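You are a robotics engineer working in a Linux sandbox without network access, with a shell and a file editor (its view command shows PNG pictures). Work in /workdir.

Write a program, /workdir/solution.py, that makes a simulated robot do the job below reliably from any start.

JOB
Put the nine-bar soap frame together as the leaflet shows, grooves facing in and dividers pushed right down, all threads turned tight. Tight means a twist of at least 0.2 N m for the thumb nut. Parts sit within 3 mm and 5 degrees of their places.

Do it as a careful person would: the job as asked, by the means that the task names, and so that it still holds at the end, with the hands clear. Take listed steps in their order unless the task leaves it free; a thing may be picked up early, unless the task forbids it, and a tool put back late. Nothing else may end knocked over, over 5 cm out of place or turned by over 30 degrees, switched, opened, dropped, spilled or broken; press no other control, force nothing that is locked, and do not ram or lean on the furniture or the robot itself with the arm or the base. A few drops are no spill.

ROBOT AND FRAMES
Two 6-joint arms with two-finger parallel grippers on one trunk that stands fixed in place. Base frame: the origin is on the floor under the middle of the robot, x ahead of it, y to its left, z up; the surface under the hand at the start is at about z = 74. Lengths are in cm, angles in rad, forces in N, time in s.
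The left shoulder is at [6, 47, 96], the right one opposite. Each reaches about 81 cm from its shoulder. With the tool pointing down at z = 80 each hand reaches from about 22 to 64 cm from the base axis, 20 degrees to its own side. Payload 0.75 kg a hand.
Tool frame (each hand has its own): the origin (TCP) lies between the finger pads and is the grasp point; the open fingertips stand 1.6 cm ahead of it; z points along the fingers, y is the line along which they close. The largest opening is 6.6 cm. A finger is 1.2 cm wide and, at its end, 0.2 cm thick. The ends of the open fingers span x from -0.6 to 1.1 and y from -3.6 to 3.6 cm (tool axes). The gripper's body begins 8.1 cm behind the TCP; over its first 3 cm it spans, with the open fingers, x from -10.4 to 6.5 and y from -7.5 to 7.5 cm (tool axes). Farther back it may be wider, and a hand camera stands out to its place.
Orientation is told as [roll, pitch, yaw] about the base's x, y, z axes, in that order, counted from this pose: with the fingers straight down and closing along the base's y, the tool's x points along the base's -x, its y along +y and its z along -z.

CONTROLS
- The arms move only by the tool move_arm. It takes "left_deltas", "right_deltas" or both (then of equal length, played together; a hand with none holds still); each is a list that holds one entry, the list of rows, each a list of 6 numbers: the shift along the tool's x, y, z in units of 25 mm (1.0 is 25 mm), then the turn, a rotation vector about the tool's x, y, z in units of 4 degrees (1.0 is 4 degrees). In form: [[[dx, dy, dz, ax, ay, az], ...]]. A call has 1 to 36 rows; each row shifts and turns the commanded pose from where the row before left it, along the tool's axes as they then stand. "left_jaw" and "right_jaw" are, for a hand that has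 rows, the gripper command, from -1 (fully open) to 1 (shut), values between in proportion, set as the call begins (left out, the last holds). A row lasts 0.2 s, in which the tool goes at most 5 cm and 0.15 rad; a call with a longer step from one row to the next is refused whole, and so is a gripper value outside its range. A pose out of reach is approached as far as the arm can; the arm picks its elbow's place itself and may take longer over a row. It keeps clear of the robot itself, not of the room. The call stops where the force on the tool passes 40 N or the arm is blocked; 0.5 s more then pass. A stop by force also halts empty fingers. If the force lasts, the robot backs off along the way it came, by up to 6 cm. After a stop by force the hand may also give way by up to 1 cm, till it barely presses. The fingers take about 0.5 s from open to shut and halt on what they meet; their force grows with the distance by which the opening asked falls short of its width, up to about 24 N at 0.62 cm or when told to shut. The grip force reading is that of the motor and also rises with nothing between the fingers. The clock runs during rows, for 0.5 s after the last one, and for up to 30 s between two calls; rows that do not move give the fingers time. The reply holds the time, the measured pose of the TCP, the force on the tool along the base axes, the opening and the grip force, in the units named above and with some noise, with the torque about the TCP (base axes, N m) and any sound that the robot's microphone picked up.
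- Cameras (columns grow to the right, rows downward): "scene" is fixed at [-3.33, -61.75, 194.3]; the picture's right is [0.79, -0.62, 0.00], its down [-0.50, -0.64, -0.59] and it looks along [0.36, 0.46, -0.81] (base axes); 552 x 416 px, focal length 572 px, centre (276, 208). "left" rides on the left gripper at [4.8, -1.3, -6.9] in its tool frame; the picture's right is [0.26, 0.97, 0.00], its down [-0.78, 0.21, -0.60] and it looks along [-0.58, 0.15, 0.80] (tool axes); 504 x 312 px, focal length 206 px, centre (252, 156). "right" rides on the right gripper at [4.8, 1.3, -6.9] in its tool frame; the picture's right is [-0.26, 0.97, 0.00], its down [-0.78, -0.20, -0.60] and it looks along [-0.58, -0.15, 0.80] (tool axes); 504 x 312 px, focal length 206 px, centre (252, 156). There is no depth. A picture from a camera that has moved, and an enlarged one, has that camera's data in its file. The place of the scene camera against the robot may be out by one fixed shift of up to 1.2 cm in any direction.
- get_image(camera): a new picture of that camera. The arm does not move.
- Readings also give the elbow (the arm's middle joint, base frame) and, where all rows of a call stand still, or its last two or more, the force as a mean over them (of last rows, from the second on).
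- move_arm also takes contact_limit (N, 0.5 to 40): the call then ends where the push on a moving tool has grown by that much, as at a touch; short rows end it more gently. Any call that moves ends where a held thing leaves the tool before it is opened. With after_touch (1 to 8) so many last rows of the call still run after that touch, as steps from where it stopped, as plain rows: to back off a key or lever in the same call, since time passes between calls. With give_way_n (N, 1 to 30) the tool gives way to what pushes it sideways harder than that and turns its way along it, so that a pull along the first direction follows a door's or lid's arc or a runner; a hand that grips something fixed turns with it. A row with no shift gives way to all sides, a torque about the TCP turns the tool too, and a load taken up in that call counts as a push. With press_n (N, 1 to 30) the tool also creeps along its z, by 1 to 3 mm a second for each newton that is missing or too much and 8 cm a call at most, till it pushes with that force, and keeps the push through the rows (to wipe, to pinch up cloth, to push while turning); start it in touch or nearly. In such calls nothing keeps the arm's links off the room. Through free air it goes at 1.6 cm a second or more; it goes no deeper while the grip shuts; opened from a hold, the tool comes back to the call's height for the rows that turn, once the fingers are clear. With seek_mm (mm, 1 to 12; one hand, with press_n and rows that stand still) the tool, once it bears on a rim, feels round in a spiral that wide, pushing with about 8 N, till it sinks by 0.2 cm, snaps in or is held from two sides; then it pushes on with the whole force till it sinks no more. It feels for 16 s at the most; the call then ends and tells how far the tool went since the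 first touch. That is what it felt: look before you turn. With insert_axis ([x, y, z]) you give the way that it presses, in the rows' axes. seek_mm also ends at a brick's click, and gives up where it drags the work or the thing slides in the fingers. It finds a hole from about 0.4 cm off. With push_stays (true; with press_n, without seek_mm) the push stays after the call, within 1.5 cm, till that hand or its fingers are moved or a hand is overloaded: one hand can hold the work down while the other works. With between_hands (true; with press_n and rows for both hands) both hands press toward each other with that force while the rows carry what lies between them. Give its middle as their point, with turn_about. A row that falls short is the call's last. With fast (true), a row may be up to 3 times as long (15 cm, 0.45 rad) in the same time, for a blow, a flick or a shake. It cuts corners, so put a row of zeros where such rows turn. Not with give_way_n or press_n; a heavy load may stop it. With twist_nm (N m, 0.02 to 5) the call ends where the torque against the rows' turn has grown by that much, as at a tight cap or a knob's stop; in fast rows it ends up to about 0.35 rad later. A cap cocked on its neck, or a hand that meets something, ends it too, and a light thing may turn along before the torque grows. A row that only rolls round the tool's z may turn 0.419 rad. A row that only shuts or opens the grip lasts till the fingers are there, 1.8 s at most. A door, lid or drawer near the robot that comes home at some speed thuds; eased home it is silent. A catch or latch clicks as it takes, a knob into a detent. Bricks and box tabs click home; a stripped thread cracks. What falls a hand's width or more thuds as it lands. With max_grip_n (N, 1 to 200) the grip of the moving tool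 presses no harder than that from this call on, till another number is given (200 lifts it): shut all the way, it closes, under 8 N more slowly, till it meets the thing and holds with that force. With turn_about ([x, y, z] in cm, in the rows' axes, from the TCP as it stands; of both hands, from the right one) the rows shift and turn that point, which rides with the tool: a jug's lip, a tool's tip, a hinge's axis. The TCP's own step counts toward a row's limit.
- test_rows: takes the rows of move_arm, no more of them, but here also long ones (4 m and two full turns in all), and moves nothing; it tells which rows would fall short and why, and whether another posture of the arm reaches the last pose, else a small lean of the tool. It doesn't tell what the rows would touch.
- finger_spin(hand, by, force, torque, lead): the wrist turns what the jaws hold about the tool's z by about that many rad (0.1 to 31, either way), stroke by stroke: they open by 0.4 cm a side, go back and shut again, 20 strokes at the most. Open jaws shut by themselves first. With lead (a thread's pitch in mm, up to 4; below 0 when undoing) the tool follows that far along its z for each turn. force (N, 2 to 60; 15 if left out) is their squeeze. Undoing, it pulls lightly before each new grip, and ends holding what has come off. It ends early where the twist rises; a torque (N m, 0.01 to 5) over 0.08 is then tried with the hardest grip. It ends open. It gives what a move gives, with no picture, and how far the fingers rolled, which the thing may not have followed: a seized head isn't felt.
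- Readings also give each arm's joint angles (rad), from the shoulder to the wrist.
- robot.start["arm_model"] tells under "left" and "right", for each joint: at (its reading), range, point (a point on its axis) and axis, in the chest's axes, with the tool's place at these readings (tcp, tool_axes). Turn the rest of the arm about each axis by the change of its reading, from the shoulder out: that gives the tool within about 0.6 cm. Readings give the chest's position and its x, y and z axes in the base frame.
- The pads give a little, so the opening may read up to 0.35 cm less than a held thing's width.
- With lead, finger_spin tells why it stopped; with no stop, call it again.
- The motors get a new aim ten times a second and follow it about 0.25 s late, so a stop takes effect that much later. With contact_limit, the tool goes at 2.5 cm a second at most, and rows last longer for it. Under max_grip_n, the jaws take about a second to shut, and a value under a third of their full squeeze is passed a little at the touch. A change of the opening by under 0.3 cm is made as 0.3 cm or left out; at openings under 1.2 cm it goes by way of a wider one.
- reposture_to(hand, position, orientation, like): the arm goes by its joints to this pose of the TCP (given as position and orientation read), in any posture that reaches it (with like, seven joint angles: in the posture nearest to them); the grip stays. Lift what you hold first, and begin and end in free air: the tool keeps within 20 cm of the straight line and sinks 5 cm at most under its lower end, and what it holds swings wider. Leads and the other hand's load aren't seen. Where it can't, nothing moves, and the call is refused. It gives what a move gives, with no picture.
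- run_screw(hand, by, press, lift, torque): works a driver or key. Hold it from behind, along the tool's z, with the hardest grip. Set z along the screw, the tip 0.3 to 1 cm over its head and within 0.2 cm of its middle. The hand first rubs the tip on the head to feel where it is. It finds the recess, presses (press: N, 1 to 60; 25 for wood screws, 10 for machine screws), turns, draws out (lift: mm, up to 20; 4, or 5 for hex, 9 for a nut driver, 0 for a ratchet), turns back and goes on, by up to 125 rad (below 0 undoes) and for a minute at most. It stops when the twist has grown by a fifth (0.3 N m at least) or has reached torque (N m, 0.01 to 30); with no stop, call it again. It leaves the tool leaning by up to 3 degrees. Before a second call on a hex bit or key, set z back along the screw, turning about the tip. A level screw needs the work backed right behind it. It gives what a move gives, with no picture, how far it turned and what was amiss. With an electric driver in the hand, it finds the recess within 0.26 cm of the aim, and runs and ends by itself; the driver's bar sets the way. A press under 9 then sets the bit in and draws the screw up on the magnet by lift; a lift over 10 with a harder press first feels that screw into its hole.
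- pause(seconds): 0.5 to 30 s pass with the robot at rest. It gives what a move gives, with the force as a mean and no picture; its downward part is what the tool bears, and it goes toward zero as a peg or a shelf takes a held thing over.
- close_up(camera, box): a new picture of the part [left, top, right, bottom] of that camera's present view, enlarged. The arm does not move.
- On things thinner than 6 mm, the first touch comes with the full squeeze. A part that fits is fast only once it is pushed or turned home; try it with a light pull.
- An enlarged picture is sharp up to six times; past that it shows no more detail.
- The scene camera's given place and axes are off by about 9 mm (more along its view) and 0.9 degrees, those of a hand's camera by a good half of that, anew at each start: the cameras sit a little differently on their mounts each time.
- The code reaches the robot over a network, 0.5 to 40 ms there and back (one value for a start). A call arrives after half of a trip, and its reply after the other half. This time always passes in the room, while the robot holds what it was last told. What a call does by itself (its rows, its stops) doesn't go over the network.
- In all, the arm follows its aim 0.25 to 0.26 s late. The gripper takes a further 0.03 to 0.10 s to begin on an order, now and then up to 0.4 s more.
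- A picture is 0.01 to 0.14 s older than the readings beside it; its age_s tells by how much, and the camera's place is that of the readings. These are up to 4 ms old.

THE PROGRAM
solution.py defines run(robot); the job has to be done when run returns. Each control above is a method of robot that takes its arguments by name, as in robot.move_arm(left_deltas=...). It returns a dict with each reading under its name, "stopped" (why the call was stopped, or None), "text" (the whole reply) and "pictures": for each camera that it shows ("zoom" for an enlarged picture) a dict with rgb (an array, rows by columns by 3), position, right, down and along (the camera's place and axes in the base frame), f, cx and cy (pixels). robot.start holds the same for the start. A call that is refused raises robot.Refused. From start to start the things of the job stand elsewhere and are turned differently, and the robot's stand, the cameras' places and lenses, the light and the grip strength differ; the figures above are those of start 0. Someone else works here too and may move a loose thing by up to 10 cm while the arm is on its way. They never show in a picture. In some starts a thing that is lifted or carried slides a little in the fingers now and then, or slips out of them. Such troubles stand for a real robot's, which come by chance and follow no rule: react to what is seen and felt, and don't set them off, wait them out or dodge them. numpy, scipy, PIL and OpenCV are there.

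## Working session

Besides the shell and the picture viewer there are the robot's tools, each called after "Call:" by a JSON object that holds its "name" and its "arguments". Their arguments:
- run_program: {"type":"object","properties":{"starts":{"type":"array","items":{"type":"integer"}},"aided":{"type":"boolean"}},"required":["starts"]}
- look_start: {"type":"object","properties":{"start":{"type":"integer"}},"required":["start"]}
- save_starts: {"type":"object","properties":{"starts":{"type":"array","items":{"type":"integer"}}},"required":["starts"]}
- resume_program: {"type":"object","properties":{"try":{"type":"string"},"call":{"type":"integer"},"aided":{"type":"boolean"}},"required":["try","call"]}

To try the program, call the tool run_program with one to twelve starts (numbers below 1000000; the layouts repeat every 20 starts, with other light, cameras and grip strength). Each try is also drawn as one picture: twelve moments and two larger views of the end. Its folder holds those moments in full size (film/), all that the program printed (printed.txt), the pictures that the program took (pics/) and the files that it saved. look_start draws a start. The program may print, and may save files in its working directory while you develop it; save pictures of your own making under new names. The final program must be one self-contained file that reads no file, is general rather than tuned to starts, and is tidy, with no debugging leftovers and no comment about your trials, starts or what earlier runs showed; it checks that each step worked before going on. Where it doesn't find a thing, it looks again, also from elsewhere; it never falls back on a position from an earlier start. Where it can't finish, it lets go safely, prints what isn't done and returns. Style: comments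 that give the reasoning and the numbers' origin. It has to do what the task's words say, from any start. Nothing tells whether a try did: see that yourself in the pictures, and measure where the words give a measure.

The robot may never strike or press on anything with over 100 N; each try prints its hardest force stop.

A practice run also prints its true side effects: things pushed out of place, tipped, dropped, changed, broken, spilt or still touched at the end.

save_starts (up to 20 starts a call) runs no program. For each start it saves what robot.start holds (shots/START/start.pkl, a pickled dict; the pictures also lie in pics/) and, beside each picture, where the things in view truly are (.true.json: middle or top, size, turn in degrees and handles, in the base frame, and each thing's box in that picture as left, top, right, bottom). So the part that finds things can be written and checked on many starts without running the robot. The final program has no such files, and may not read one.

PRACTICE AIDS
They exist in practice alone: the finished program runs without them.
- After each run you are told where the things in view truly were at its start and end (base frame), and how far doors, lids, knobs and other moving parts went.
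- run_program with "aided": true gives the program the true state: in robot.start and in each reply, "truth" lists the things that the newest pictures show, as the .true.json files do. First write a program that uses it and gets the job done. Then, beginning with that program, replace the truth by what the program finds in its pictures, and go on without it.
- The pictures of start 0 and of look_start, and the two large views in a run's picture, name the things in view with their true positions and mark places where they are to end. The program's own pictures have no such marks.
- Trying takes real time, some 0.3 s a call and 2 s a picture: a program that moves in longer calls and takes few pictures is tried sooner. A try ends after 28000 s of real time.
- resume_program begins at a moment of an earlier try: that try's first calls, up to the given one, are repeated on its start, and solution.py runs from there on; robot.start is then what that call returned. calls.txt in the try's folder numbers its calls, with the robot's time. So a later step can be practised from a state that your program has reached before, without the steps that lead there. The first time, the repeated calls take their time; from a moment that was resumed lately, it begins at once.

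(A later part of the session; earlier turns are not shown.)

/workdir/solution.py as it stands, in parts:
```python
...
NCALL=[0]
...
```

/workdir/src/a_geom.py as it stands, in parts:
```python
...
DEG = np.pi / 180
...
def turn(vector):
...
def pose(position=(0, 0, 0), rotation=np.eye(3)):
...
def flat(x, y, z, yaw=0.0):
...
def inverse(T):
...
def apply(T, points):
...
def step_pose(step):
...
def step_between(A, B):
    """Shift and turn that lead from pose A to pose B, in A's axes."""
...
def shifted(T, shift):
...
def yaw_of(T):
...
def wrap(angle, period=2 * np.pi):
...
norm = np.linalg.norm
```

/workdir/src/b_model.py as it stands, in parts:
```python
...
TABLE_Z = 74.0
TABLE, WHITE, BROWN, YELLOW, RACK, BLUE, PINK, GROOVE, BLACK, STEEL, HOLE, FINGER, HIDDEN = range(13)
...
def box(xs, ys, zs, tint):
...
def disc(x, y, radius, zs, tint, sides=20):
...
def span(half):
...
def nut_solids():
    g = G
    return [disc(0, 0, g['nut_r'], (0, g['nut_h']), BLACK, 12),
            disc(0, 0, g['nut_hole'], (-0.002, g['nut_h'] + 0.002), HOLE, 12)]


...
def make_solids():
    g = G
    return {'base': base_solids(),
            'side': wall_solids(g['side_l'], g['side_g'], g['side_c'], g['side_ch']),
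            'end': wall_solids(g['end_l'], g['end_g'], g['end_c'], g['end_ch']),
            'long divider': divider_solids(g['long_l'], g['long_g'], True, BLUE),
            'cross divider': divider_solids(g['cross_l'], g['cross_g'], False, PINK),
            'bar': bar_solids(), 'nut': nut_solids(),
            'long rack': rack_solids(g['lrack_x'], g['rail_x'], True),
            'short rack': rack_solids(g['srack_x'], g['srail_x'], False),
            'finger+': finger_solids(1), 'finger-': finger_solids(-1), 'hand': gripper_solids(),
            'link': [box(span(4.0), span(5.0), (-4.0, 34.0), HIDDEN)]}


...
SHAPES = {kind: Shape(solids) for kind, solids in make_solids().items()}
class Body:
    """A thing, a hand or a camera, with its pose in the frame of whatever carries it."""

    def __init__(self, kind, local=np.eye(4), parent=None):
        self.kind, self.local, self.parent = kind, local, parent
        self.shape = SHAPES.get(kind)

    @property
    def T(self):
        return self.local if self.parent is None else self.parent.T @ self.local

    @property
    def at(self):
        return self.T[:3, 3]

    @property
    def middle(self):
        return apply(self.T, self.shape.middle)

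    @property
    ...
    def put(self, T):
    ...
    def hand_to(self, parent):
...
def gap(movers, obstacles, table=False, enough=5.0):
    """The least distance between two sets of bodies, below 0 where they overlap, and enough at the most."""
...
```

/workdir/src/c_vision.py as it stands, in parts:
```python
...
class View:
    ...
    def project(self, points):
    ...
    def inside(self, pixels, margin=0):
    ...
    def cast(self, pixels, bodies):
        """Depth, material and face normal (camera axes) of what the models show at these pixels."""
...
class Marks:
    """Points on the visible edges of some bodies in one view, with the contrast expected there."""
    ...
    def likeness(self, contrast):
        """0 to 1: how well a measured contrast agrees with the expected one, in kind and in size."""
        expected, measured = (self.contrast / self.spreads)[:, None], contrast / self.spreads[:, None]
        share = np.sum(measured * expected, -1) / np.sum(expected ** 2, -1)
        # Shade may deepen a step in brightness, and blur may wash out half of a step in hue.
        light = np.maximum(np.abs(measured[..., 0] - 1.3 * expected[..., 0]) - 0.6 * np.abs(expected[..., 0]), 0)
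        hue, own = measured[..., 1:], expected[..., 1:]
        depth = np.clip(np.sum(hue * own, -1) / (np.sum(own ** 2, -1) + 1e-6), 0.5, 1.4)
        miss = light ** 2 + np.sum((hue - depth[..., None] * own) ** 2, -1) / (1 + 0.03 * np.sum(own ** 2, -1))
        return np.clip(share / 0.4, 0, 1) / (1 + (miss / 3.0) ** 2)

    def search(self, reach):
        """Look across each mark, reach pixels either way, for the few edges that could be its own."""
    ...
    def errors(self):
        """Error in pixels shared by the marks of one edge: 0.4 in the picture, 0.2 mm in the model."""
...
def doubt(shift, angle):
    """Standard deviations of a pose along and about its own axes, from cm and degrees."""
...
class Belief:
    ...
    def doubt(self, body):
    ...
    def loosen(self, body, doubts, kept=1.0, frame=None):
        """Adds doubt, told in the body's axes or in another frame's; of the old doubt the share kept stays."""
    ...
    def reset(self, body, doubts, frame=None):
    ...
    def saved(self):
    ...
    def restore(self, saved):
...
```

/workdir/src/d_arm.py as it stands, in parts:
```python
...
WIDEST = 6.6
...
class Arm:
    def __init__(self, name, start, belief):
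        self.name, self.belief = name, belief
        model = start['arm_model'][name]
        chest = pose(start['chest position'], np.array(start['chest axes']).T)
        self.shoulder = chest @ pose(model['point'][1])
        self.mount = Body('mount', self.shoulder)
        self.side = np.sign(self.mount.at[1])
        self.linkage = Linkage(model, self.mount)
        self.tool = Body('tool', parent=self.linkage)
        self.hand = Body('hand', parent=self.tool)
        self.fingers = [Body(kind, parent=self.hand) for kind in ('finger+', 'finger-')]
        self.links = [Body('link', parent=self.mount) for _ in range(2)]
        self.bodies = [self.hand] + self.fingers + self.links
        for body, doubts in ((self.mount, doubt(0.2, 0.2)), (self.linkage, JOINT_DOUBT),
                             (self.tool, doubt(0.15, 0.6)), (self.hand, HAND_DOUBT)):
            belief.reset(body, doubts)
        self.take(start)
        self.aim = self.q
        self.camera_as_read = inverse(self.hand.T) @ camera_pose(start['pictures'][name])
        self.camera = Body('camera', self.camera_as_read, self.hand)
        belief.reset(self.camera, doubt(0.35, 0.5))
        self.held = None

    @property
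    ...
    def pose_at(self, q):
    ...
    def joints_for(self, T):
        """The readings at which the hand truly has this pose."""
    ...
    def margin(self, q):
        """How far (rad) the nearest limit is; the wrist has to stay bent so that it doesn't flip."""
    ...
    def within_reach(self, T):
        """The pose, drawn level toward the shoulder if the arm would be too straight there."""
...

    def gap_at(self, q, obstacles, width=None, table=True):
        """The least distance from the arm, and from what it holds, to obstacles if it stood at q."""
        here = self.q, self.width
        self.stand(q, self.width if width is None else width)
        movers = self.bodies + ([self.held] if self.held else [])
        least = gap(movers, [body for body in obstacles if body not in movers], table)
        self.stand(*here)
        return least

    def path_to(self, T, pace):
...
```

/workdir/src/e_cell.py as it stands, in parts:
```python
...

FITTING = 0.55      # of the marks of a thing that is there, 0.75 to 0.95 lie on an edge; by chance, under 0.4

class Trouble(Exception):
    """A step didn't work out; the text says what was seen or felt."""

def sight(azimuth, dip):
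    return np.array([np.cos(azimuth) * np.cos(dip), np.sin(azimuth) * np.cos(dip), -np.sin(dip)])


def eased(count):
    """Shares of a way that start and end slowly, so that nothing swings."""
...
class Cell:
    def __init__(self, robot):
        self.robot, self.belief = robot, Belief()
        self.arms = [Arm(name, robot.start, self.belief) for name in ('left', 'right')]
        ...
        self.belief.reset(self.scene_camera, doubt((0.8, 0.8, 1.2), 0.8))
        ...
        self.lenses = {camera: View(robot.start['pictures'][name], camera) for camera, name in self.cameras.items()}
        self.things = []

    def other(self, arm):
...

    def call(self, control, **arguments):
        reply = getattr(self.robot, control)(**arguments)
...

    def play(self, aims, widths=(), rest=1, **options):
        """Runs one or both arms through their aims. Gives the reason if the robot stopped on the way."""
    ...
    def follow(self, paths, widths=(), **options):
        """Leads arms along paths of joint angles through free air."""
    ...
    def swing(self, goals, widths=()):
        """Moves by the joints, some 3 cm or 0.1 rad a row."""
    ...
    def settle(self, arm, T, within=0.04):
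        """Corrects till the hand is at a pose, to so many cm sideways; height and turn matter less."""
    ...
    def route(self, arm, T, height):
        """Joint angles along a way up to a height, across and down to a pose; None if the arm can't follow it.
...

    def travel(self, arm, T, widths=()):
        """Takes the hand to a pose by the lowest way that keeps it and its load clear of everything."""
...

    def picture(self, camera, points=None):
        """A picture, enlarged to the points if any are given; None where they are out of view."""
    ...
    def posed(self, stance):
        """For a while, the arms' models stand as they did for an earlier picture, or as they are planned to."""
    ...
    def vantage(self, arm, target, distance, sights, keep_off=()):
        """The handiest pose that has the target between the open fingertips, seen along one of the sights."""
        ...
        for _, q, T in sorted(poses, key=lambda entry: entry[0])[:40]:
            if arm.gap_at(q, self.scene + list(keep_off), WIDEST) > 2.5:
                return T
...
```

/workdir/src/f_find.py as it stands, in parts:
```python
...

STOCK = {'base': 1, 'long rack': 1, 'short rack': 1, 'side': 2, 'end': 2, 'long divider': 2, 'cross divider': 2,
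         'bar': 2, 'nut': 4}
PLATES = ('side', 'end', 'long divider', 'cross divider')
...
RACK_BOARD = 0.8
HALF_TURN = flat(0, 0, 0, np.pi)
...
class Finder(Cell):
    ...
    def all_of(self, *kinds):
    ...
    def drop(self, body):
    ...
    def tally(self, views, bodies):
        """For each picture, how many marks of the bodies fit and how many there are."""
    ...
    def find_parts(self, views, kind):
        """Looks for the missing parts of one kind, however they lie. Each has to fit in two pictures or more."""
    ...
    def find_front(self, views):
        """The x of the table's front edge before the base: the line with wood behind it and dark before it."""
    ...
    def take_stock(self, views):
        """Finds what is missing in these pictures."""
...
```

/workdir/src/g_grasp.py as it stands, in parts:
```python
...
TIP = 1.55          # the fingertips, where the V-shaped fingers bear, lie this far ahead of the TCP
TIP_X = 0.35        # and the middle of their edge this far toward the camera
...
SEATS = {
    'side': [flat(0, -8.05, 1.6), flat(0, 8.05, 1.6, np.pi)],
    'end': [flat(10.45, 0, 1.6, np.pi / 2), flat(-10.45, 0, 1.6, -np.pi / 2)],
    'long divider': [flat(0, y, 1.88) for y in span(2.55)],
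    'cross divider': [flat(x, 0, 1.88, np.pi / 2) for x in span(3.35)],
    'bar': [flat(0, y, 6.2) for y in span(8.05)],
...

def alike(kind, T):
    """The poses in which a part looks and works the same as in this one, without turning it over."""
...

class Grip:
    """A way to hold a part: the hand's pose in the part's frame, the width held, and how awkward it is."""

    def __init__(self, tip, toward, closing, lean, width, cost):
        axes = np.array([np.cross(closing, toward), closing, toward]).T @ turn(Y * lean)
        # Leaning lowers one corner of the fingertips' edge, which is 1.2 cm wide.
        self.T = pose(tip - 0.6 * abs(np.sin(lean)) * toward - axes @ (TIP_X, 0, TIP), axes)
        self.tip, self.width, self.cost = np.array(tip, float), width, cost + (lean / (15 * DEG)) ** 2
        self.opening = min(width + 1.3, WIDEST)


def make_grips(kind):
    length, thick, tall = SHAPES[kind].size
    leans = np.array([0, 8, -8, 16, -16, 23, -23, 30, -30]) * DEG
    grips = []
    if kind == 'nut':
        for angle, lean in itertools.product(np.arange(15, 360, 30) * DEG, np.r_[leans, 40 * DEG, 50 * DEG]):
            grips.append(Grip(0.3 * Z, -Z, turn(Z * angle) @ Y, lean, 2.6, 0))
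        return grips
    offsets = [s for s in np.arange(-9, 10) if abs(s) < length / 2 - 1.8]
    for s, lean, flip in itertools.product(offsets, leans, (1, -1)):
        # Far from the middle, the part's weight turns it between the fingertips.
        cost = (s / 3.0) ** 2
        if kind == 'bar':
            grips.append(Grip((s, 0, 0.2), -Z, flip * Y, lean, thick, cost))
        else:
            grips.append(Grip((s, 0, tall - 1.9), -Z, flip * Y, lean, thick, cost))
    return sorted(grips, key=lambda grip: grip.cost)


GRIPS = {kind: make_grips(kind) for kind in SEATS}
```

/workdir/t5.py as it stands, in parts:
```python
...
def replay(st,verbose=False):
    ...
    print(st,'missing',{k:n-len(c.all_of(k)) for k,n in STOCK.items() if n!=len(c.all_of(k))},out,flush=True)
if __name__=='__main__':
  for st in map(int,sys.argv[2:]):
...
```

View /workdir/view/a.png

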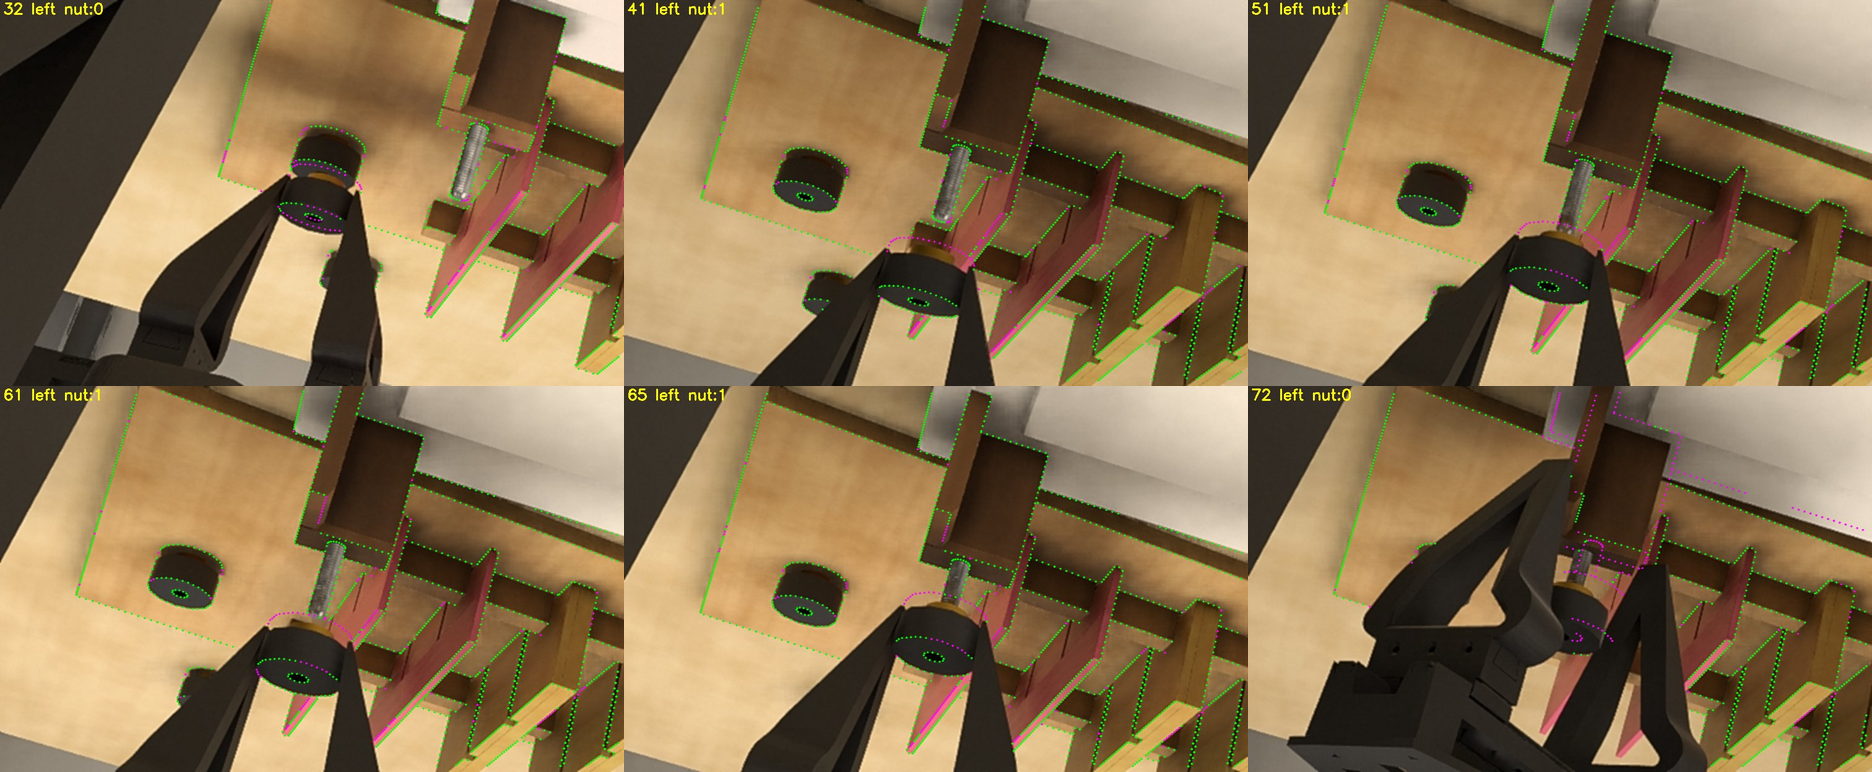

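```bash
cd /workdir
python3 - <<'EOF'
p='src/b_model.py';s=open(p).read()
s=s.replace("""    return [disc(0, 0, g['nut_r'], (0, g['nut_h']), BLACK, 12),
""","""    return [disc(0, 0, g['nut_r'], (0.57, g['nut_h']), BLACK, 12), disc(0, 0, 0.6, (0, 0.57), YELLOW, 12),
""")
s=s.replace("""            'link': [""","""            'leaflet': [box((0, 30), span(25), (0, 30), HIDDEN)],
            'link': [""")
open(p,'w').write(s)

p='src/e_cell.py';s=open(p).read()
s=s.replace("        self.things = []\n","        self.things, self.keep_off = [], []\n")
s=s.replace('''    def call(self, control''','''    @property
    def obstacles(self):
        return self.scene + self.keep_off

    def call(self, control''')
a=s.index("    def travel(");b=s.index("    def picture(")
s=s[:a]+'''    def clear_way(self, arm, T, obstacles):
        """The lowest way to a pose that keeps the arm and its load clear; None if there is none."""
        here, there = arm.gap_at(arm.q, obstacles), arm.gap_at(arm.joints_for(T), obstacles)
        lowest = min(arm.hand.at[2], T[2, 3])
        for height in (lowest, *(h for h in TABLE_Z + np.array([12, 16, 20, 25, 31]) if h > lowest)):
            path = self.route(arm, T, height)
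            if path and there > 0 and all(arm.gap_at(q, obstacles) > min(here, there, 1.5) - 0.1 for q in path[1:-1:2]):
                return path
        return None

    def travel(self, arm, T, widths=()):
        """Takes the hand to a pose. The other arm makes room if it has to."""
        other = self.other(arm)
        path = self.clear_way(arm, T, self.obstacles)
        if not other.held and (not path or min(arm.gap_at(q, other.bodies, table=False) for q in path[::-3]) < 3.0):
            self.park(other)
            path = self.clear_way(arm, T, self.obstacles)
        if not path:
            self.park(arm)
            path = self.clear_way(arm, T, self.obstacles)
        if not path:
            raise Trouble(f'the {arm.name} arm has no clear way to {np.round(T[:3, 3])}')
        self.follow({arm: path}, widths)

    def park(self, arm):
        """Draws an arm back and up on its own side, with the wrist in the middle of its range."""
        T = arm.pose_at(PARKED * (arm.side, 1, 1, 1, 1, 1))
        if arm.held:
            T = shifted(arm.hand.T, T[:3, 3] - arm.hand.at)
        path = self.clear_way(arm, T, self.obstacles)
        if path:
            self.follow({arm: path})
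        elif arm.hand.at[2] > TABLE_Z + 14 and not arm.held:
            self.swing({arm: arm.joints_for(T)})

'''+s[b:]
s=s.replace("FITTING = 0.55 ","PARKED = np.array([-0.25, -0.25, 1.85, 0.0, 1.54, 0.0])    # hand down, 30 cm out and 25 cm over the table\nFITTING = 0.55 ")
s=s.replace("self.scene + list(keep_off), WIDEST)","self.obstacles + list(keep_off), WIDEST)")
open(p,'w').write(s)

p='src/g_grasp.py';s=open(p).read()
s=s[:s.index("class Grip")]+'''class Grip:
    """A way to hold a part: the hand's pose in the part's frame, the width held, and how awkward it is."""

    def __init__(self, tip, toward, closing, lean, width, cost):
        axes = np.array([np.cross(closing, toward), closing, toward]).T @ turn(Y * lean)
        # Leaning lowers one corner of the fingertips' edge, which is 1.2 cm wide.
        self.T = pose(tip - 0.6 * abs(np.sin(lean)) * toward - axes @ (TIP_X, 0, TIP), axes)
        self.toward, self.width, self.cost = toward, width, cost + (lean / (15 * DEG)) ** 2
        self.opening = min(width + 1.4, WIDEST)

    def backed(self, by):
        """The hand's pose so many cm short of the grip."""
        return shifted(self.T, -by * self.toward)


def make_grips(kind):
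    length, thick, tall = SHAPES[kind].size
    leans = np.array([0, 8, -8, 16, -16, 23, -23, 30, -30]) * DEG
    grips = []
    if kind == 'nut':
        for angle, lean in itertools.product(np.arange(15, 360, 30) * DEG, np.r_[leans, np.array([40, -40, 50, -50]) * DEG]):
            grips.append(Grip(0.45 * Z, -Z, turn(Z * angle) @ Y, lean, 2.6, 0))
    elif kind == 'base':
        for sx, sy, flip, lean in itertools.product((1, -1), (1, -1), (1, -1), leans):
            grips += [Grip(np.array([9.6 * sx, 9.01 * sy, 4.5]), -Z, flip * Y, lean, 0.68, 0.5),
                      Grip(np.array([11.8 * sx, 7.1 * sy, 4.5]), -Z, flip * X, lean, 1.41, 0)]
    else:
        offsets = [s for s in np.arange(-9, 10) if abs(s) < length / 2 - 1.8]
        for s, lean, flip in itertools.product(offsets, leans, (1, -1)):
            # Far from the middle, the part's weight turns it between the fingertips.
            grips.append(Grip(np.array([s, 0, 0.25 if kind == 'bar' else tall - 1.9]), -Z, flip * Y, lean, thick, (s / 3.0) ** 2))
    return sorted(grips, key=lambda grip: grip.cost)


GRIPS = {kind: make_grips(kind) for kind in (*SEATS, 'base')}
'''
s=s.replace("def alike(",'''# How far over its seat a part's foot meets the posts, grooves or studs that guide it.
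ENTRY = {'side': 4.6, 'end': 4.6, 'long divider': 4.32, 'cross divider': 4.32, 'bar': 2.6, 'nut': 1.4}
# Where a part can stand on the frame, as it is by then, to be passed from one arm to the other.
RELAYS = {'side': [flat(0, y, 1.88) for y in (0, 3, -3)],
          'end': [flat(0, y, 1.88, yaw * DEG) for yaw in (0, 40, -40) for y in ((0,) if yaw else (0, 3, -3))],
          'bar': [flat(0, y, 6.2) for y in (0, 3, -3)],
          'nut': [flat(x, y, 7.4) for x in (0, 4, -4, 7, -7) for y in span(8.05)]}


def alike(''')
open(p,'w').write(s)
EOF
cat > src/h_hands.py <<'EOF'


# ---------------------------------------------------------------------------------------------
# Handling: choosing grips, taking parts, setting them down
# ---------------------------------------------------------------------------------------------

NUDGED = doubt((0.12, 0.12, 0.02), (0.2, 0.1, 0.5))     # a thing at rest may have been brushed against
SHOVED = doubt((0.8, 0.8, 0.05), (1.0, 0.3, 4.0))
IN_HAND = doubt((0.04, 0.02, 0.04), (1.5, 1.0, 0.5))    # about the fingertips; a plate rocks between them
SLID = doubt((0.5, 0.05, 0.5), (4.0, 8.0, 2.0))


def fingertips(arm):
    return arm.hand.T @ pose((TIP_X, 0, TIP))


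def level_frame(body):
    return flat(*body.middle, yaw_of(body.T))


def strain(arm, T):
    """How badly a hand pose suits the arm: 0 well within reach, infinite out of it."""
    q = arm.joints_for(T)
    return np.inf if arm.margin(q) < 0.06 else (max(0.95 - q[2], 0) / 0.2) ** 2 + 0.03 * q[5] ** 2


class Hands(Finder):
    def sighted(self, camera, body, slacks, frame, points=None):
        """Whether a picture shows a body, which may have moved by each of the slacks in turn; None if out of view."""
        view = self.picture(camera, points)
        for slack in slacks if view else ():
            before = self.belief.saved()
            self.belief.loosen(body, slack, frame=frame)
            verdict = self.fit(view, [body]).get(body)
            if verdict is not False:
                return verdict
            self.belief.restore(before)
        return False if view else None

    def is_free(self, arm, part, T, grip, holding):
        """Whether the hand can come to this grip on a part that is at T, and leave it, without touching anything."""
        others = [body for body in self.obstacles if body is not part and body not in self.other(arm).bodies]
        poses = T @ grip.T, T @ grip.backed(2.5)
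        return all(arm.gap_at(arm.joints_for(U), others, grip.opening, loaded=False) > (0.1 if holding else 0.15) for U in poses)

    def grips_at(self, arm, part, T):
        """The cost of each of a part's grips that the arm can reach with the part at T."""
        costs = {}
        for grip in GRIPS[part.kind]:
            U = T @ grip.T
            cost = strain(arm, U) if U[2, 2] < -0.5 else np.inf
            if cost < np.inf:
                cost += 0.3 * strain(arm, shifted(U, 5 * Z))
            if cost < np.inf:
                costs[grip] = cost
        return costs

    def cheapest(self, part, starts, goals, arms):
        """The best (cost, arm, grip, start, goal) to bring a part from one of the starts to one of the goals."""
        options = []
        for arm in arms:
            ends = [(U, self.grips_at(arm, part, U)) for goal in goals for U in alike(part.kind, goal)]
            for T in starts:
                for grip, cost in self.grips_at(arm, part, T).items():
                    options += [(grip.cost + cost + costs[grip], arm, grip, T, U) for U, costs in ends if grip in costs]
        known = {}
        for option in sorted(options, key=lambda option: option[0]):
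            _, arm, grip, T, U = option
            for pose_ in (T, U):
                key = arm, grip, id(pose_)
                if key not in known:
                    known[key] = self.is_free(arm, part, pose_, grip, pose_ is U)
                if not known[key]:
                    break
            else:
                return option
        return (np.inf,)

    def faces_right_way(self, part, view):
        """Whether a wall's grooves are on the side where its model has them; if not, the model is turned round."""
        T, scores = part.T, []
        for U in (T @ HALF_TURN, T):
            part.put(U)
            hits, count = self.tally([view], [part])
            scores.append(hits[0] - 0.5 * count[0])
        self.note('grooves', scores)
        if scores[0] > scores[1] + 3:
            part.put(T @ HALF_TURN)
            self.belief.reset(part, NUDGED)
        return scores[0] <= scores[1] + 3

    def reach_for(self, arm, part, grip):
        """Brings the open fingers round a part, looking at it twice on the way."""
        self.travel(arm, arm.within_reach(part.T @ grip.backed(6.5)), {arm: WIDEST})
        for height in (3.2, 3.0):
            if not self.sighted(arm.camera, part, (NUDGED, SHOVED), level_frame(part)):
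                raise Lost(part)
            if not self.is_free(arm, part, part.T, grip, True) or strain(arm, part.T @ grip.T) == np.inf:
                raise Trouble(f'the {part.kind} lies otherwise than it seemed from afar')
            if height > 3.0 and part.kind in ('side', 'end') and not self.faces_right_way(part, self.picture(arm.camera)):
                raise Trouble(f'the {part.kind} has its grooves on the other side')
            self.line(arm, part.T @ grip.backed(height), widths={arm: WIDEST if height > 3.0 else grip.opening})
        self.settle(arm, part.T @ grip.backed(3.0), 0.12)
        self.line(arm, part.T @ grip.T, 1.0)
        self.settle(arm, part.T @ grip.T, 0.06)

    def shut_on(self, arm, part, grip):
        self.grip(arm, 0.0)
        self.note('shut', part.kind, arm.width, show(inverse(part.T @ grip.T) @ arm.hand.T))
        if not -0.25 < arm.width - grip.width < 0.3 or arm.width < 0.1:
            raise Trouble(f'the fingers shut to {arm.width:.1f} cm on the {part.kind}, which is {grip.width:.1f} cm thick')

    def take_hold(self, arm, part, grip):
        """From now on the part rides with the hand. The fingers have centred it and turned it square to them."""
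        miss = step_between(part.T @ grip.T @ pose((TIP_X, 0, TIP)), fingertips(arm)) * (1, 0, 1, 0, 1, 0)
        part.parent, arm.held, arm.hold = arm.hand, part, arm.width
        part.local = inverse(grip.T @ pose((TIP_X, 0, TIP)) @ step_pose(miss) @ pose((-TIP_X, 0, -TIP)))
        self.belief.reset(part, doubt((0.1, 0.04, 0.1), (2.0, 1.5, 1.0)), fingertips(arm))

    def pick(self, arm, part, grip):
        self.reach_for(arm, part, grip)
        self.shut_on(arm, part, grip)
        height = 6.0 if part.parent is self.base else 3.5
        self.take_hold(arm, part, grip)
        self.line(arm, arm.within_reach(shifted(arm.hand.T, height * Z)), 1.0)
        self.check_hold(arm)

    def check_hold(self, arm):
        if arm.width < arm.hold - 0.15:
            raise Lost(arm.held)

    def let_go(self, arm, opening, parent):
        """Opens the fingers and lifts the hand clear."""
        part = arm.held
        self.grip(arm, opening)
        if part:
            part.hand_to(parent)
            arm.held = None
        self.line(arm, arm.within_reach(shifted(arm.hand.T, 3.0 * Z)), 1.0)
        self.line(arm, arm.within_reach(shifted(arm.hand.T, 4.0 * Z)), widths={arm: WIDEST})

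    def stand_by(self, arm, points, working):
        """Places an arm's camera where it sees these points past the other arm, which is to work at the given poses."""
        other, target = self.other(arm), points.mean(0)
        ghosts = []
        for T in working:
            with self.posed([(other, other.joints_for(T), other.width)]):
                ghosts += [Body(body.kind, body.T) for body in other.bodies]
        lens = copy.copy(self.lenses[arm.camera])

        def worth(T):
            lens.camera = Body('camera', T @ arm.camera.local)
            depth = apply(inverse(lens.camera.T), points)[:, 2]
            pixels = lens.project(points)
            own = [Body(finger.kind, T @ finger.local) for finger in arm.fingers]
            shown = lens.cast(pixels, ghosts[:len(other.bodies)] + own)[0] > depth
            return np.mean(shown & lens.inside(pixels)) - depth.mean() / 100

        straight = np.arctan2(*(target - arm.mount.at)[1::-1])
        options = [(worth(arm.hand.T) + 0.12, None)] if arm.gap_at(arm.q, ghosts, table=False) > 3.0 else []
        for off, (distance, dip) in itertools.product((0, 0.5, -0.5, 1.0, -1.0), ((30, 40), (40, 38))):
            T = self.vantage(arm, target, distance, [sight(straight + off, dip * DEG)], ghosts)
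            if T is not None:
                options.append((worth(T), T))
        if not options:
            return self.park(arm)
        score, T = max(options, key=lambda option: option[0])
        self.note('stand by', arm.name, round(score, 2), T is not None)
        if T is not None:
            self.travel(arm, T, {arm: WIDEST})

    def measure(self, arm, around, slacks=(IN_HAND, SLID)):
        """Finds where the held part is against what is near it, with all three cameras. Gives how many saw it."""
        part = arm.held
        self.check_hold(arm)
        points = np.vstack([part.corners, around])
        ahead = points[apply(inverse(arm.hand.T), points)[:, 0] > -2.0]
        seen = []
        for camera, own in ((self.other(arm).camera, points), (self.scene_camera, points), (arm.camera, ahead)):
            seen.append(self.sighted(camera, part, (0 * slacks[0], *slacks[1:]) if any(seen) else slacks, fingertips(arm), own))
        self.note('measured', seen)
        return sum(map(bool, seen))

    def carried_to(self, arm, T):
        """The hand's pose that brings the held part's foot to T. How the part rocks between the fingers is left alone."""
        local = arm.held.local
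        closing = local[1, :3] * np.sign(local[1, 1])
        rocked = np.arctan2(closing[2], closing[1]) * (arm.held.kind in PLATES and abs(closing[1]) > 0.9)
        return T @ inverse(local @ pose(rotation=turn(X * rocked)))

    def put_down(self, arm, grip, T, parent):
        """Stands the held part on a level spot."""
        part = arm.held
        self.travel(arm, arm.within_reach(self.carried_to(arm, shifted(T, 3.0 * Z))))
        self.measure(arm, apply(T, part.shape.corners))
        self.line(arm, self.carried_to(arm, shifted(T, 0.8 * Z)), 1.0)
        self.settle(arm, self.carried_to(arm, shifted(T, 0.8 * Z)), 0.08)
        self.line(arm, self.carried_to(arm, shifted(T, -0.25 * Z)), 0.5)
        self.check_hold(arm)
        self.let_go(arm, grip.opening, parent)
        part.put(T)
        self.belief.reset(part, doubt((0.25, 0.25, 0.03), (0.5, 0.3, 2.0)), level_frame(part))
        if not self.sighted(arm.camera, part, (NUDGED, SHOVED), level_frame(part)):
            raise Lost(part)
EOF
cat > src/i_job.py <<'EOF'


# ---------------------------------------------------------------------------------------------
# The job
# ---------------------------------------------------------------------------------------------

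ORDER = ('side', 'end', 'long divider', 'cross divider', 'bar', 'nut')
OVERHANG = 1.5      # the base's plate may stand this far over the table's edge; its studs then don't
# Survey of each side: aimed at (x, y) on the table from this azimuth, dip and distance.
SURVEY = ((42, 42, 0.0, 70, 36), (46, 25, -0.5, 62, 36), (42, 0, -0.9, 55, 38), (40, 30, -2.2, 70, 34))


class Job(Hands):
    def __init__(self, robot):
        super().__init__(robot)
        self.seated = {kind: [None] * len(SEATS[kind]) for kind in ORDER}
        self.tight = []

    @property
    def base(self):
        return self.all_of('base')[0]

    def loose(self, *kinds):
        return [part for part in self.all_of(*kinds) if part not in self.seated[part.kind]]

    def view_from(self, arm, target, azimuth, dip, distance):
        T = self.vantage(arm, target, distance, [sight(azimuth + off, dip * DEG) for off in (0, 0.3, -0.3, 0.6, -0.6)])
        if T is None:
            return []
        self.travel(arm, T, {arm: WIDEST})
        return [self.picture(arm.camera)]

    def survey(self):
        views = [self.picture(arm.camera) for arm in self.arms]
        for k, (x, y, azimuth, dip, distance) in enumerate(SURVEY):
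            for arm in self.arms:
                views += self.view_from(arm, np.array([x, arm.side * y, TABLE_Z]), arm.side * azimuth, dip, distance)
            if k in (0, len(SURVEY) - 1):
                views.insert(0, self.picture(self.scene_camera))
        self.take_stock(views)
        self.find_front(views)
        # The leaflet stands behind the racks. Nothing has to be done there, so the arms simply keep out.
        racks = self.all_of('long rack', 'short rack')
        behind = self.front + 41.0
        self.keep_off = [Body('leaflet', flat(behind, np.mean([rack.at[1] for rack in racks]), TABLE_Z))]

    def relocate(self, part):
        """Looks for a part that isn't where it was, from close by and from several sides."""
        near, kind = part.middle * (1, 1, 0) + (TABLE_Z + 1) * Z, part.kind
        self.drop(part)
        views = []
        arms = sorted(self.arms, key=lambda arm: norm(arm.mount.at - near))
        for arm, offs, distance in ((arms[0], (0.0, 1.2, -1.2), 27), (arms[1], (0.0,), 38), (arms[0], (2.4, -2.4), 33)):
            straight = np.arctan2(*(near - arm.mount.at)[1::-1])
            for off in offs:
                views += self.view_from(arm, near, straight + off, 65 if arm is arms[0] else 45, distance)
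            views.append(self.picture(self.scene_camera, near + 16 * np.array([X, Y, -X, -Y])))
            for view in views[-len(offs) - 1:]:
                with self.posed(view.stance):
                    self.fit(view)
            self.find_parts(views, kind)
            if len(self.all_of(kind)) == STOCK[kind]:
                return

    def way_of_base(self, T):
        """Stand-ins for the base along its straight way to a pose."""
        start = self.base.T
        turning = wrap(yaw_of(T) - yaw_of(start))
        return [Body('base', flat(*(start[:3, 3] + share * (T[:3, 3] - start[:3, 3])), yaw_of(start) + share * turning))
                for share in np.linspace(0, 1, int(norm(T[:3, 3] - start[:3, 3]) / 1.5) + 2)[1:]]

    def remoteness(self, T):
        """How far the base's worst stud is beyond easy reach from above, and how far the base is off the middle."""
        studs = np.array([(T @ seat)[:2, 3] for seat in SEATS['nut']])
        worst = np.min([norm(studs - arm.mount.at[:2], axis=1) for arm in self.arms], axis=0).max()
        return max(worst - 56.0, 0) + 0.25 * abs(T[1, 3] + 1.5)

    def place_for_base(self):
        """The best place at the table's front to which the base can slide, and the loose parts in its way."""
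        base, square = self.base, yaw_of(self.base.T) - wrap(yaw_of(self.base.T), np.pi / 2)
        fixed = self.all_of('long rack', 'short rack')
        room = min(gap([base], fixed) - 0.2, 0.9)
        places = []
        for y, off in itertools.product(base.at[1] + np.arange(-10, 11), np.array([0, 5, -5, 10, -10]) * DEG):
            T = flat(0, y, TABLE_Z, square + off)
            T = shifted(T, (self.front - OVERHANG - apply(T, base.shape.corners)[:, 0].min()) * X)
            places.append((self.remoteness(T) + 4 * abs(off), T))
        best = self.remoteness(base.T) - 2.5, None, []
        for cost, T in sorted(places, key=lambda place: place[0]):
            if cost < best[0] and gap([Body('base', T)], fixed) > room and gap(self.way_of_base(T), fixed) > room:
                in_way = [part for part in self.loose(*ORDER) if gap(self.way_of_base(T), [part], enough=1.5) < 1.2]
                cost += sum(0.5 if part.kind == 'nut' else 1.5 for part in in_way)
                best = min(best, (cost, T, in_way), key=lambda entry: entry[0])
        return best[1:]

    def free_spots(self, part, keep_clear):
        """Level places where a part can wait, nearest first: in the racks if it is made for them, or on the table."""
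        spots = []
        for rack in self.all_of('long rack', 'short rack'):
            if part.kind == 'bar' and rack.kind == 'long rack':
                spots += [rack.T @ flat(0, y, 1.6) for y in (-10.2, -6.2)]
            if part.kind == 'nut':
                spots += [rack.T @ flat(x, -9.0, RACK_BOARD) for x in np.arange(-7.0, 8.0, 3.5)]
            for y, yaw in itertools.product(np.arange(-12.0, 22.0, 3.0), (np.pi / 2,)):
                spots.append(flat(self.front + 3.5, rack.at[1] + np.sign(rack.at[1] - self.base.at[1]) * y, TABLE_Z, yaw))
        others = [body for body in self.things if body is not part and 'rack' not in body.kind] + keep_clear
        racks = self.all_of('long rack', 'short rack')
        spots = [T for T in spots if gap([Body(part.kind, T)], others) > (2.0 if part.kind == 'nut' else 1.5)
                 and gap([Body(part.kind, shifted(T, 0.15 * Z))], racks) > (0.1 if T[2, 3] > TABLE_Z + 0.4 else 1.0)]
        return spots

    def stow(self, part, keep_clear):
        spots = self.free_spots(part, keep_clear)
        # A nut that the left arm can reach is best left on its side, as most nuts lie on the right.
        for own in ([T for T in spots if T[1, 3] > self.base.at[1]], spots):
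            cost, *plan = self.cheapest(part, [part.T], sorted(own, key=lambda T: norm(T[:3, 3] - part.at))[:4], self.arms)
            if cost < (4.0 if own is not spots else np.inf):
                arm, grip, _, goal = plan
                self.pick(arm, part, grip)
                return self.put_down(arm, grip, goal, None)
        raise Trouble(f'no hand can take the {part.kind} out of the way of the base')

    def pull_base(self, goal):
        """Both hands take a corner post each and slide the base to the goal."""
        base, grips = self.base, {}
        for arm in self.arms:
            there = self.grips_at(arm, base, goal)
            options = [(grip.cost + cost + there[grip] + 0.1 * ((base.T @ grip.T)[:3, 3] @ (1, -arm.side, 0)), grip)
                       for grip, cost in self.grips_at(arm, base, base.T).items() if grip in there]
            grips[arm] = [option for option in sorted(options, key=lambda option: option[0])[:24]
                          if all(self.is_free(arm, base, T, option[1], False) for T in (base.T, goal))]
        left, right = self.arms
        for pair in sorted(itertools.product(grips[left], grips[right]), key=lambda pair: pair[0][0] + pair[1][0]):
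            hands = [Body('hand', grip.T) for _, grip in pair]
            if gap(hands[:1], hands[1:]) > 1.0:
                grips = {arm: grip for arm, (_, grip) in zip(self.arms, pair)}
                break
        else:
            raise Trouble('the hands cannot both reach the posts of the base')
        for arm, grip in grips.items():
            T = base.T @ grip.backed(5.0)
            path = self.clear_way(arm, T, self.obstacles)
            if arm is right and not path:
                self.park(arm)
                path = self.clear_way(arm, T, self.obstacles)
            if arm is left:
                self.travel(arm, T, {arm: WIDEST})
            elif path:
                self.follow({arm: path}, {arm: WIDEST})
            else:
                raise Trouble('the right arm has no clear way to the base')
            if not self.sighted(arm.camera, base, (NUDGED, SHOVED), level_frame(base)):
                raise Lost(base)
        for arm, grip in grips.items():
            self.line(arm, base.T @ grip.backed(3.0), widths={arm: grip.opening + 0.6})
            self.settle(arm, base.T @ grip.backed(3.0), 0.12)
        self.follow({arm: arm.path_to(base.T @ grip.T, 1.0) for arm, grip in grips.items()})
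        for arm, grip in grips.items():
            self.settle(arm, base.T @ grip.T, 0.1)
            self.shut_on(arm, base, grip)
        holds = {arm: inverse(base.T) @ arm.hand.T for arm in self.arms}
        ends = np.array([hold[:3, 3] for hold in holds.values()])
        # The arms give some 2 cm under the pull, so their aims go on beyond the goal by what is still missing.
        aimed, missing = np.r_[base.at[:2], yaw_of(base.T)], np.ones(3)
        for _ in range(5):
            missing = np.r_[(goal[:3, 3] - base.at)[:2], wrap(yaw_of(goal) - yaw_of(base.T))]
            self.note('pull', missing, [arm.width for arm in self.arms])
            if norm(missing * (1, 1, 15)) < 0.6:
                break
            way = [flat(x, y, TABLE_Z, yaw) for x, y, yaw in aimed + np.outer(eased(int(norm(missing * (1, 1, 15))) + 4), missing)]
            stopped = self.play({arm: [arm.joints_for(T @ holds[arm]) for T in way] for arm in self.arms}, rest=2)
            aimed = aimed + missing
            a, b = left.hand.at - right.hand.at, ends[0] - ends[1]
            T = flat(0, 0, TABLE_Z, np.arctan2(a[1], a[0]) - np.arctan2(b[1], b[0]))
            base.put(shifted(T, ((left.hand.at + right.hand.at) / 2 - apply(T, ends.mean(0))) * (1, 1, 0)))
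            if stopped or norm(aimed[:2] - base.at[:2]) > 7.0:
                break
        self.play({arm: list(np.linspace(arm.aim, arm.q, 4)) for arm in self.arms})
        self.play({arm: [] for arm in self.arms}, {arm: grip.opening + 0.6 for arm, grip in grips.items()}, rest=3)
        self.follow({arm: arm.path_to(shifted(arm.hand.T, 6.0 * Z), 1.0) for arm in self.arms})
        self.play({arm: [] for arm in self.arms}, {arm: WIDEST for arm in self.arms}, rest=2)
        self.belief.reset(base, doubt((0.5, 0.5, 0.01), (0.02, 0.02, 2.0)))
        if not any([self.sighted(camera, base, (NUDGED, SHOVED), level_frame(base)) for camera in self.cameras]):
            raise Lost(base)
        self.note('base at', base.at, yaw_of(base.T) / DEG)

    def off_seat(self, part, seat):
        """How far each end of a part's foot is from its place, in the seat's axes."""
        ends = np.array([X, -X]) * (part.shape.size[0] / 2 if part.kind != 'nut' else 0)
        return apply(inverse(self.base.T @ seat) @ part.T, ends) - ends

    def insert(self, arm, grip, seat):
        """Lines the held part up over its seat by sight, and lowers it into its guides."""
        part, base = arm.held, self.base
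        entry = ENTRY[part.kind]

        def over(height):
            return self.carried_to(arm, base.T @ pose(height * Z) @ seat)

        around = apply(base.T @ seat, part.shape.corners + np.sign(part.shape.corners) * (1.5, 1.0, 0))
        guides = apply(base.T @ pose(entry * Z) @ seat, part.shape.corners)
        self.stand_by(self.other(arm), guides, [over(entry + 0.7), over(entry + 3.0), over(0)])
        self.travel(arm, arm.within_reach(over(entry + 3.0)))
        for attempt in range(4):
            self.belief.loosen(base, NUDGED * (1, 1, 0, 0, 0, 0.5))
            for _ in range(5):
                if not self.measure(arm, around):
                    raise Lost(part)
                miss = self.off_seat(part, seat)
                self.note('over', part.kind, miss.ravel())
                if np.abs(miss[:, :2]).max() < 0.07 and np.abs(miss[:, 2] - entry - 0.7).max() < 0.4:
                    break
                self.line(arm, over(entry + 0.7), 1.0)
                self.settle(arm, over(entry + 0.7))
            first = max(entry - 1.2, 0.3)
            self.line(arm, over(first), 0.5)
            self.measure(arm, around, (IN_HAND * (3, 1, 3, 1, 3, 2), SLID))
            miss = self.off_seat(part, seat)
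            self.note('entered', miss.ravel())
            if miss[:, 2].max() < entry - 0.4 and np.abs(miss[:, :2]).max() < 0.25:
                break
            self.line(arm, shifted(arm.hand.T, (entry + 1.0 - miss[:, 2].min()) * Z), 1.0)
        else:
            raise Trouble(f'the {part.kind} does not go into its guides')
        if part.kind != 'nut':
            self.line(arm, over(-0.4), 0.7)
            self.note('down', self.off_seat(part, seat).ravel())

    def check_seat(self, arm, part, seat):
        seen = [self.sighted(camera, part, (0 * NUDGED, SHOVED), level_frame(part), None if camera is arm.camera else part.corners)
                for camera in (arm.camera, self.other(arm).camera, self.scene_camera)]
        self.note('seated', part.kind, seen, self.off_seat(part, seat).ravel(), truth_near(self, part))
        if not any(seen):
            raise Lost(part)

    def fit_next(self, kind):
        """Brings one more part of a kind to a free seat, or at least a step nearer to it."""
        base, parts = self.base, self.loose(kind)
        free = [k for k, part in enumerate(self.seated[kind]) if part is None]
        goals = [base.T @ SEATS[kind][k] for k in free]
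        plans = []
        for part in parts:
            plans.append((*self.cheapest(part, [part.T], goals, self.arms), part, True))
        if min(plan[0] for plan in plans) > 7.0 and kind in RELAYS:
            others = [body for body in self.things if body not in parts]
            for part, arm in itertools.product(parts, self.arms):
                onward = self.cheapest(part, [base.T @ T for T in RELAYS[kind]], goals, [self.other(arm)])
                if onward[0] < np.inf:
                    cost, *plan = self.cheapest(part, [part.T], [onward[3]], [arm])
                    plans.append((cost + onward[0] + 4.0, *plan, part, False))
        cost, *plan = min(plans, key=lambda plan: plan[0])
        if cost == np.inf:
            raise Trouble(f'no hand can bring a {kind} to its place')
        arm, grip, _, goal, part, direct = plan
        seat = inverse(base.T) @ goal
        self.note('plan', kind, arm.name, round(cost, 1), direct, show(grip.T))
        self.pick(arm, part, grip)
        if not direct:
            self.stand_by(self.other(arm), apply(goal, part.shape.corners), [goal @ grip.T, goal @ grip.backed(3.0)])
            return self.put_down(arm, grip, base.T @ seat, base)
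        self.insert(arm, grip, seat)
        self.let_go(arm, grip.opening, base)
        self.belief.reset(part, doubt((0.1, 0.1, 0.25), (1.5, 1.0, 0.4)))
        self.check_seat(arm, part, seat)
        self.seated[kind][min(free, key=lambda k: norm(SEATS[kind][k][:3, 3] - seat[:3, 3]))] = part

    def next_step(self):
        """Does the first thing that is still to be done; False when nothing is."""
        if not any(self.seated['side']):
            goal, in_way = self.place_for_base()
            self.note('base goal', goal is not None and show(goal), in_way)
            if in_way:
                self.stow(in_way[0], self.way_of_base(goal))
                return True
            if goal is not None:
                self.pull_base(goal)
                return True
        for kind in ORDER[:-1]:
            if None in self.seated[kind]:
                self.fit_next(kind)
                return True
        return False

    def recover(self, trouble):
        for arm in self.arms:
            if arm.held and not (isinstance(trouble, Lost) and trouble.part is arm.held):
                raise trouble
            if arm.held:
                arm.held.hand_to(None)
                arm.held = None
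            if arm.hand.at[2] < TABLE_Z + 12:
                self.let_go(arm, min(arm.width + 1.4, WIDEST), None)
        if isinstance(trouble, Lost):
            self.relocate(trouble.part)

    def work(self):
        for _ in range(5):
            try:
                while self.next_step():
                    self.checkpoint()
                return
            except Trouble as trouble:
                self.note('TROUBLE', trouble)
                self.recover(trouble)
EOF
python3 - <<'EOF'
p='/workdir/src/e_cell.py';s=open(p).read()
s=s.replace('''def sight(azimuth''','''class Lost(Trouble):
    def __init__(self, part):
        super().__init__(f'a {part.kind} is not where it was')
        self.part = part


def sight(azimuth''',1)
open(p,'w').write(s)
p='/workdir/src/d_arm.py';s=open(p).read()
s=s.replace("def gap_at(self, q, obstacles, width=None, table=True):","def gap_at(self, q, obstacles, width=None, table=True, loaded=True):").replace("([self.held] if self.held else [])","([self.held] if self.held and loaded else [])")
s=s.replace("        self.held = None\n","        self.held, self.hold = None, 0.0\n")
open(p,'w').write(s)
EOF
cat > devhook.py <<'EOF'


# ---- development only ----
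import pickle, time, os, base64, zlib, traceback
T0=time.time();NCALL=[0]
np.set_printoptions(suppress=True,linewidth=200,precision=2)
def overlay(view,bodies,scene):
    im=cv2.resize(np.clip(view.rgb,0,255).astype(np.uint8),None,fx=2,fy=2,interpolation=cv2.INTER_CUBIC)
    m=Marks(view,bodies,scene,spacing=5) if bodies else None
    if m and m.count:
        m.search(np.maximum(3,3*m.errors()))
        for p,a in zip(m.origin,m.hits()):
            cv2.circle(im,tuple(int(round(v*8)) for v in (p+.5)*2-.5),9,(0,255,0) if a else (255,0,255),-1,cv2.LINE_AA,3)
    return im
_call=Cell.call
TRUTH={}
def call(self,control,**k):
    NCALL[0]+=1;r=_call(self,control,**k);self.last={**getattr(self,'last',{}),**{a:b for a,b in r.items() if a!='pictures'}}
    if r.get('stopped'): say('stopped:',r['stopped'])
    for line in r.get('text','').split('\n'):
        if 'sound' in line.lower() or 'heard' in line.lower(): say('TEXT',line[:200])
    return r
Cell.call=call
LOGF=open('log.txt','w')
def say(*a): print(f'[{NCALL[0]} {time.time()-T0:.0f}s]',*a,file=LOGF,flush=True)
Cell.note=lambda self,*a:say(*a)
Cell.verbose=False
_fit=Cell.fit
def fit(self,view,subjects=()):
    r=_fit(self,view,subjects)
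    im=overlay(view,self.things,self.scene)
    cv2.putText(im,f'{NCALL[0]} {self.cameras[view.camera]} '+' '.join(f'{b.kind}:{int(v)}' for b,v in r.items()),(5,22),0,.8,(255,255,0),2)
    cv2.imwrite(f'o{NCALL[0]:04d}.jpg',im[...,::-1],[1,80])
    return r
Cell.fit=fit
KIND={'frame base':'base','frame side':'side','frame end':'end','long divider':'long divider','cross divider':'cross divider','clamp bar':'bar','thumb nut':'nut'}
def truth_list(r):
    t=r.get('truth') or []
    return t['things'] if isinstance(t,dict) else t
def truth_near(c,part):
    ts=[t for t in truth_list(c.last) if KIND.get(t['name'])==part.kind]
    if not ts: return ''
    t=min(ts,key=lambda t:norm(part.middle-t['centre']));return f"TRUE {t['centre']} y{t['yaw']} t{t['tilt']}"
def show(T):
    s=step_between(np.eye(4),T);return f'{s[:3]} {s[3:]/DEG}'
Body.__repr__=lambda b:b.kind
class _P(pickle.Pickler):
    def persistent_id(s,o):
        if isinstance(o,Shape): return 'shape:'+[k for k,v in SHAPES.items() if v is o][0]
        if isinstance(o,type) and o.__name__ in('Body','Linkage','Arm','Belief','View','Job','Grip'): return 'cls:'+o.__name__
class _U(pickle.Unpickler):
    def persistent_load(s,p):
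        k,n=p.split(':');return SHAPES[n] if k=='shape' else globals()[n]
def _flat(o,memo):
    if id(o) in memo: return ('ref',memo[id(o)])
    if isinstance(o,Shape): return ('shape',[k for k,v in SHAPES.items() if v is o][0])
    if type(o).__name__ in('Body','Linkage','Arm','Belief','View','Job','Grip'):
        memo[id(o)]=len(memo);i=memo[id(o)]
        return ('obj',type(o).__name__,i,[(k,_flat(v,memo)) for k,v in o.__dict__.items() if k not in('robot','rgb','blurred','last')])
    if isinstance(o,(list,tuple)): return (type(o).__name__,[_flat(v,memo) for v in o])
    if isinstance(o,dict): return ('dict',[(_flat(k,memo),_flat(v,memo)) for k,v in o.items()])
    return ('raw',o)
def _build(t,memo):
    if t[0]=='ref': return memo[t[1]]
    if t[0]=='shape': return SHAPES[t[1]]
    if t[0]=='obj':
        o=memo[t[2]]=object.__new__(globals()[t[1]])
        for k,v in t[3]: o.__dict__[k]=_build(v,memo)
        return o
    if t[0] in('list','tuple'): return {'list':list,'tuple':tuple}[t[0]](_build(v,memo) for v in t[1])
    if t[0]=='dict': return {_build(k,memo):_build(v,memo) for k,v in t[1]}
    return t[1]
def checkpoint(self):
    open(f'ck{NCALL[0]:04d}.bin','wb').write(zlib.compress(pickle.dumps((NCALL[0],_flat(self,{})))));say('checkpoint t',self.last.get('t'))
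Job.checkpoint=checkpoint
def load_job(data,robot):
    NCALL[0],t=pickle.loads(zlib.decompress(data));job=_build(t,{});job.robot=robot;return job
RESUME=None
def run(robot):
    try:
        if RESUME: job=load_job(base64.b64decode(RESUME),robot)
        else:
            job=Job(robot);job.survey();say('found',{k:n-len(job.all_of(k)) for k,n in STOCK.items() if n!=len(job.all_of(k))},job.front);job.checkpoint()
        (globals().get('experiment') or Job.work)(job)
    except Exception:
        say(traceback.format_exc()[-900:])
    say('end');print(open('log.txt').read()[-150:])
EOF
sed -i '/^class _P(/,/^def _flat/{/^def _flat/!d}' devhook.py
cat > resume.sh <<'EOF'
#!/bin/sh
# resume.sh RUNDIR CALL [extra files]: build a solution that goes on from that checkpoint
f=$(printf "%s/ck%04d.bin" "$1" "$2"); shift; shift
echo "RESUME='$(base64 -w0 $f)'" > /tmp/resume_data.py
./build.sh devhook.py "$@" /tmp/resume_data.py
EOF
chmod +x resume.sh; ./build.sh devhook.py
cat > t7.py <<'EOF'
exec(open('t5.py').read().split("if __name__")[0])
c,views=replay(20)
for a in c.arms: print(a.pose_at(PARKED*(a.side,1,1,1,1,1)))
EOF
python3 t7.py
```

```text
[[ -0.969   0.247   0.002  33.498]
 [  0.247   0.969  -0.     39.981]
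 [ -0.002   0.     -1.    105.683]
 [  0.      0.      0.      1.   ]]
[[ -0.969  -0.247   0.002  33.502]
 [ -0.247   0.969   0.    -39.98 ]
 [ -0.002   0.     -1.    105.689]
 [  0.      0.      0.      1.   ]]
```

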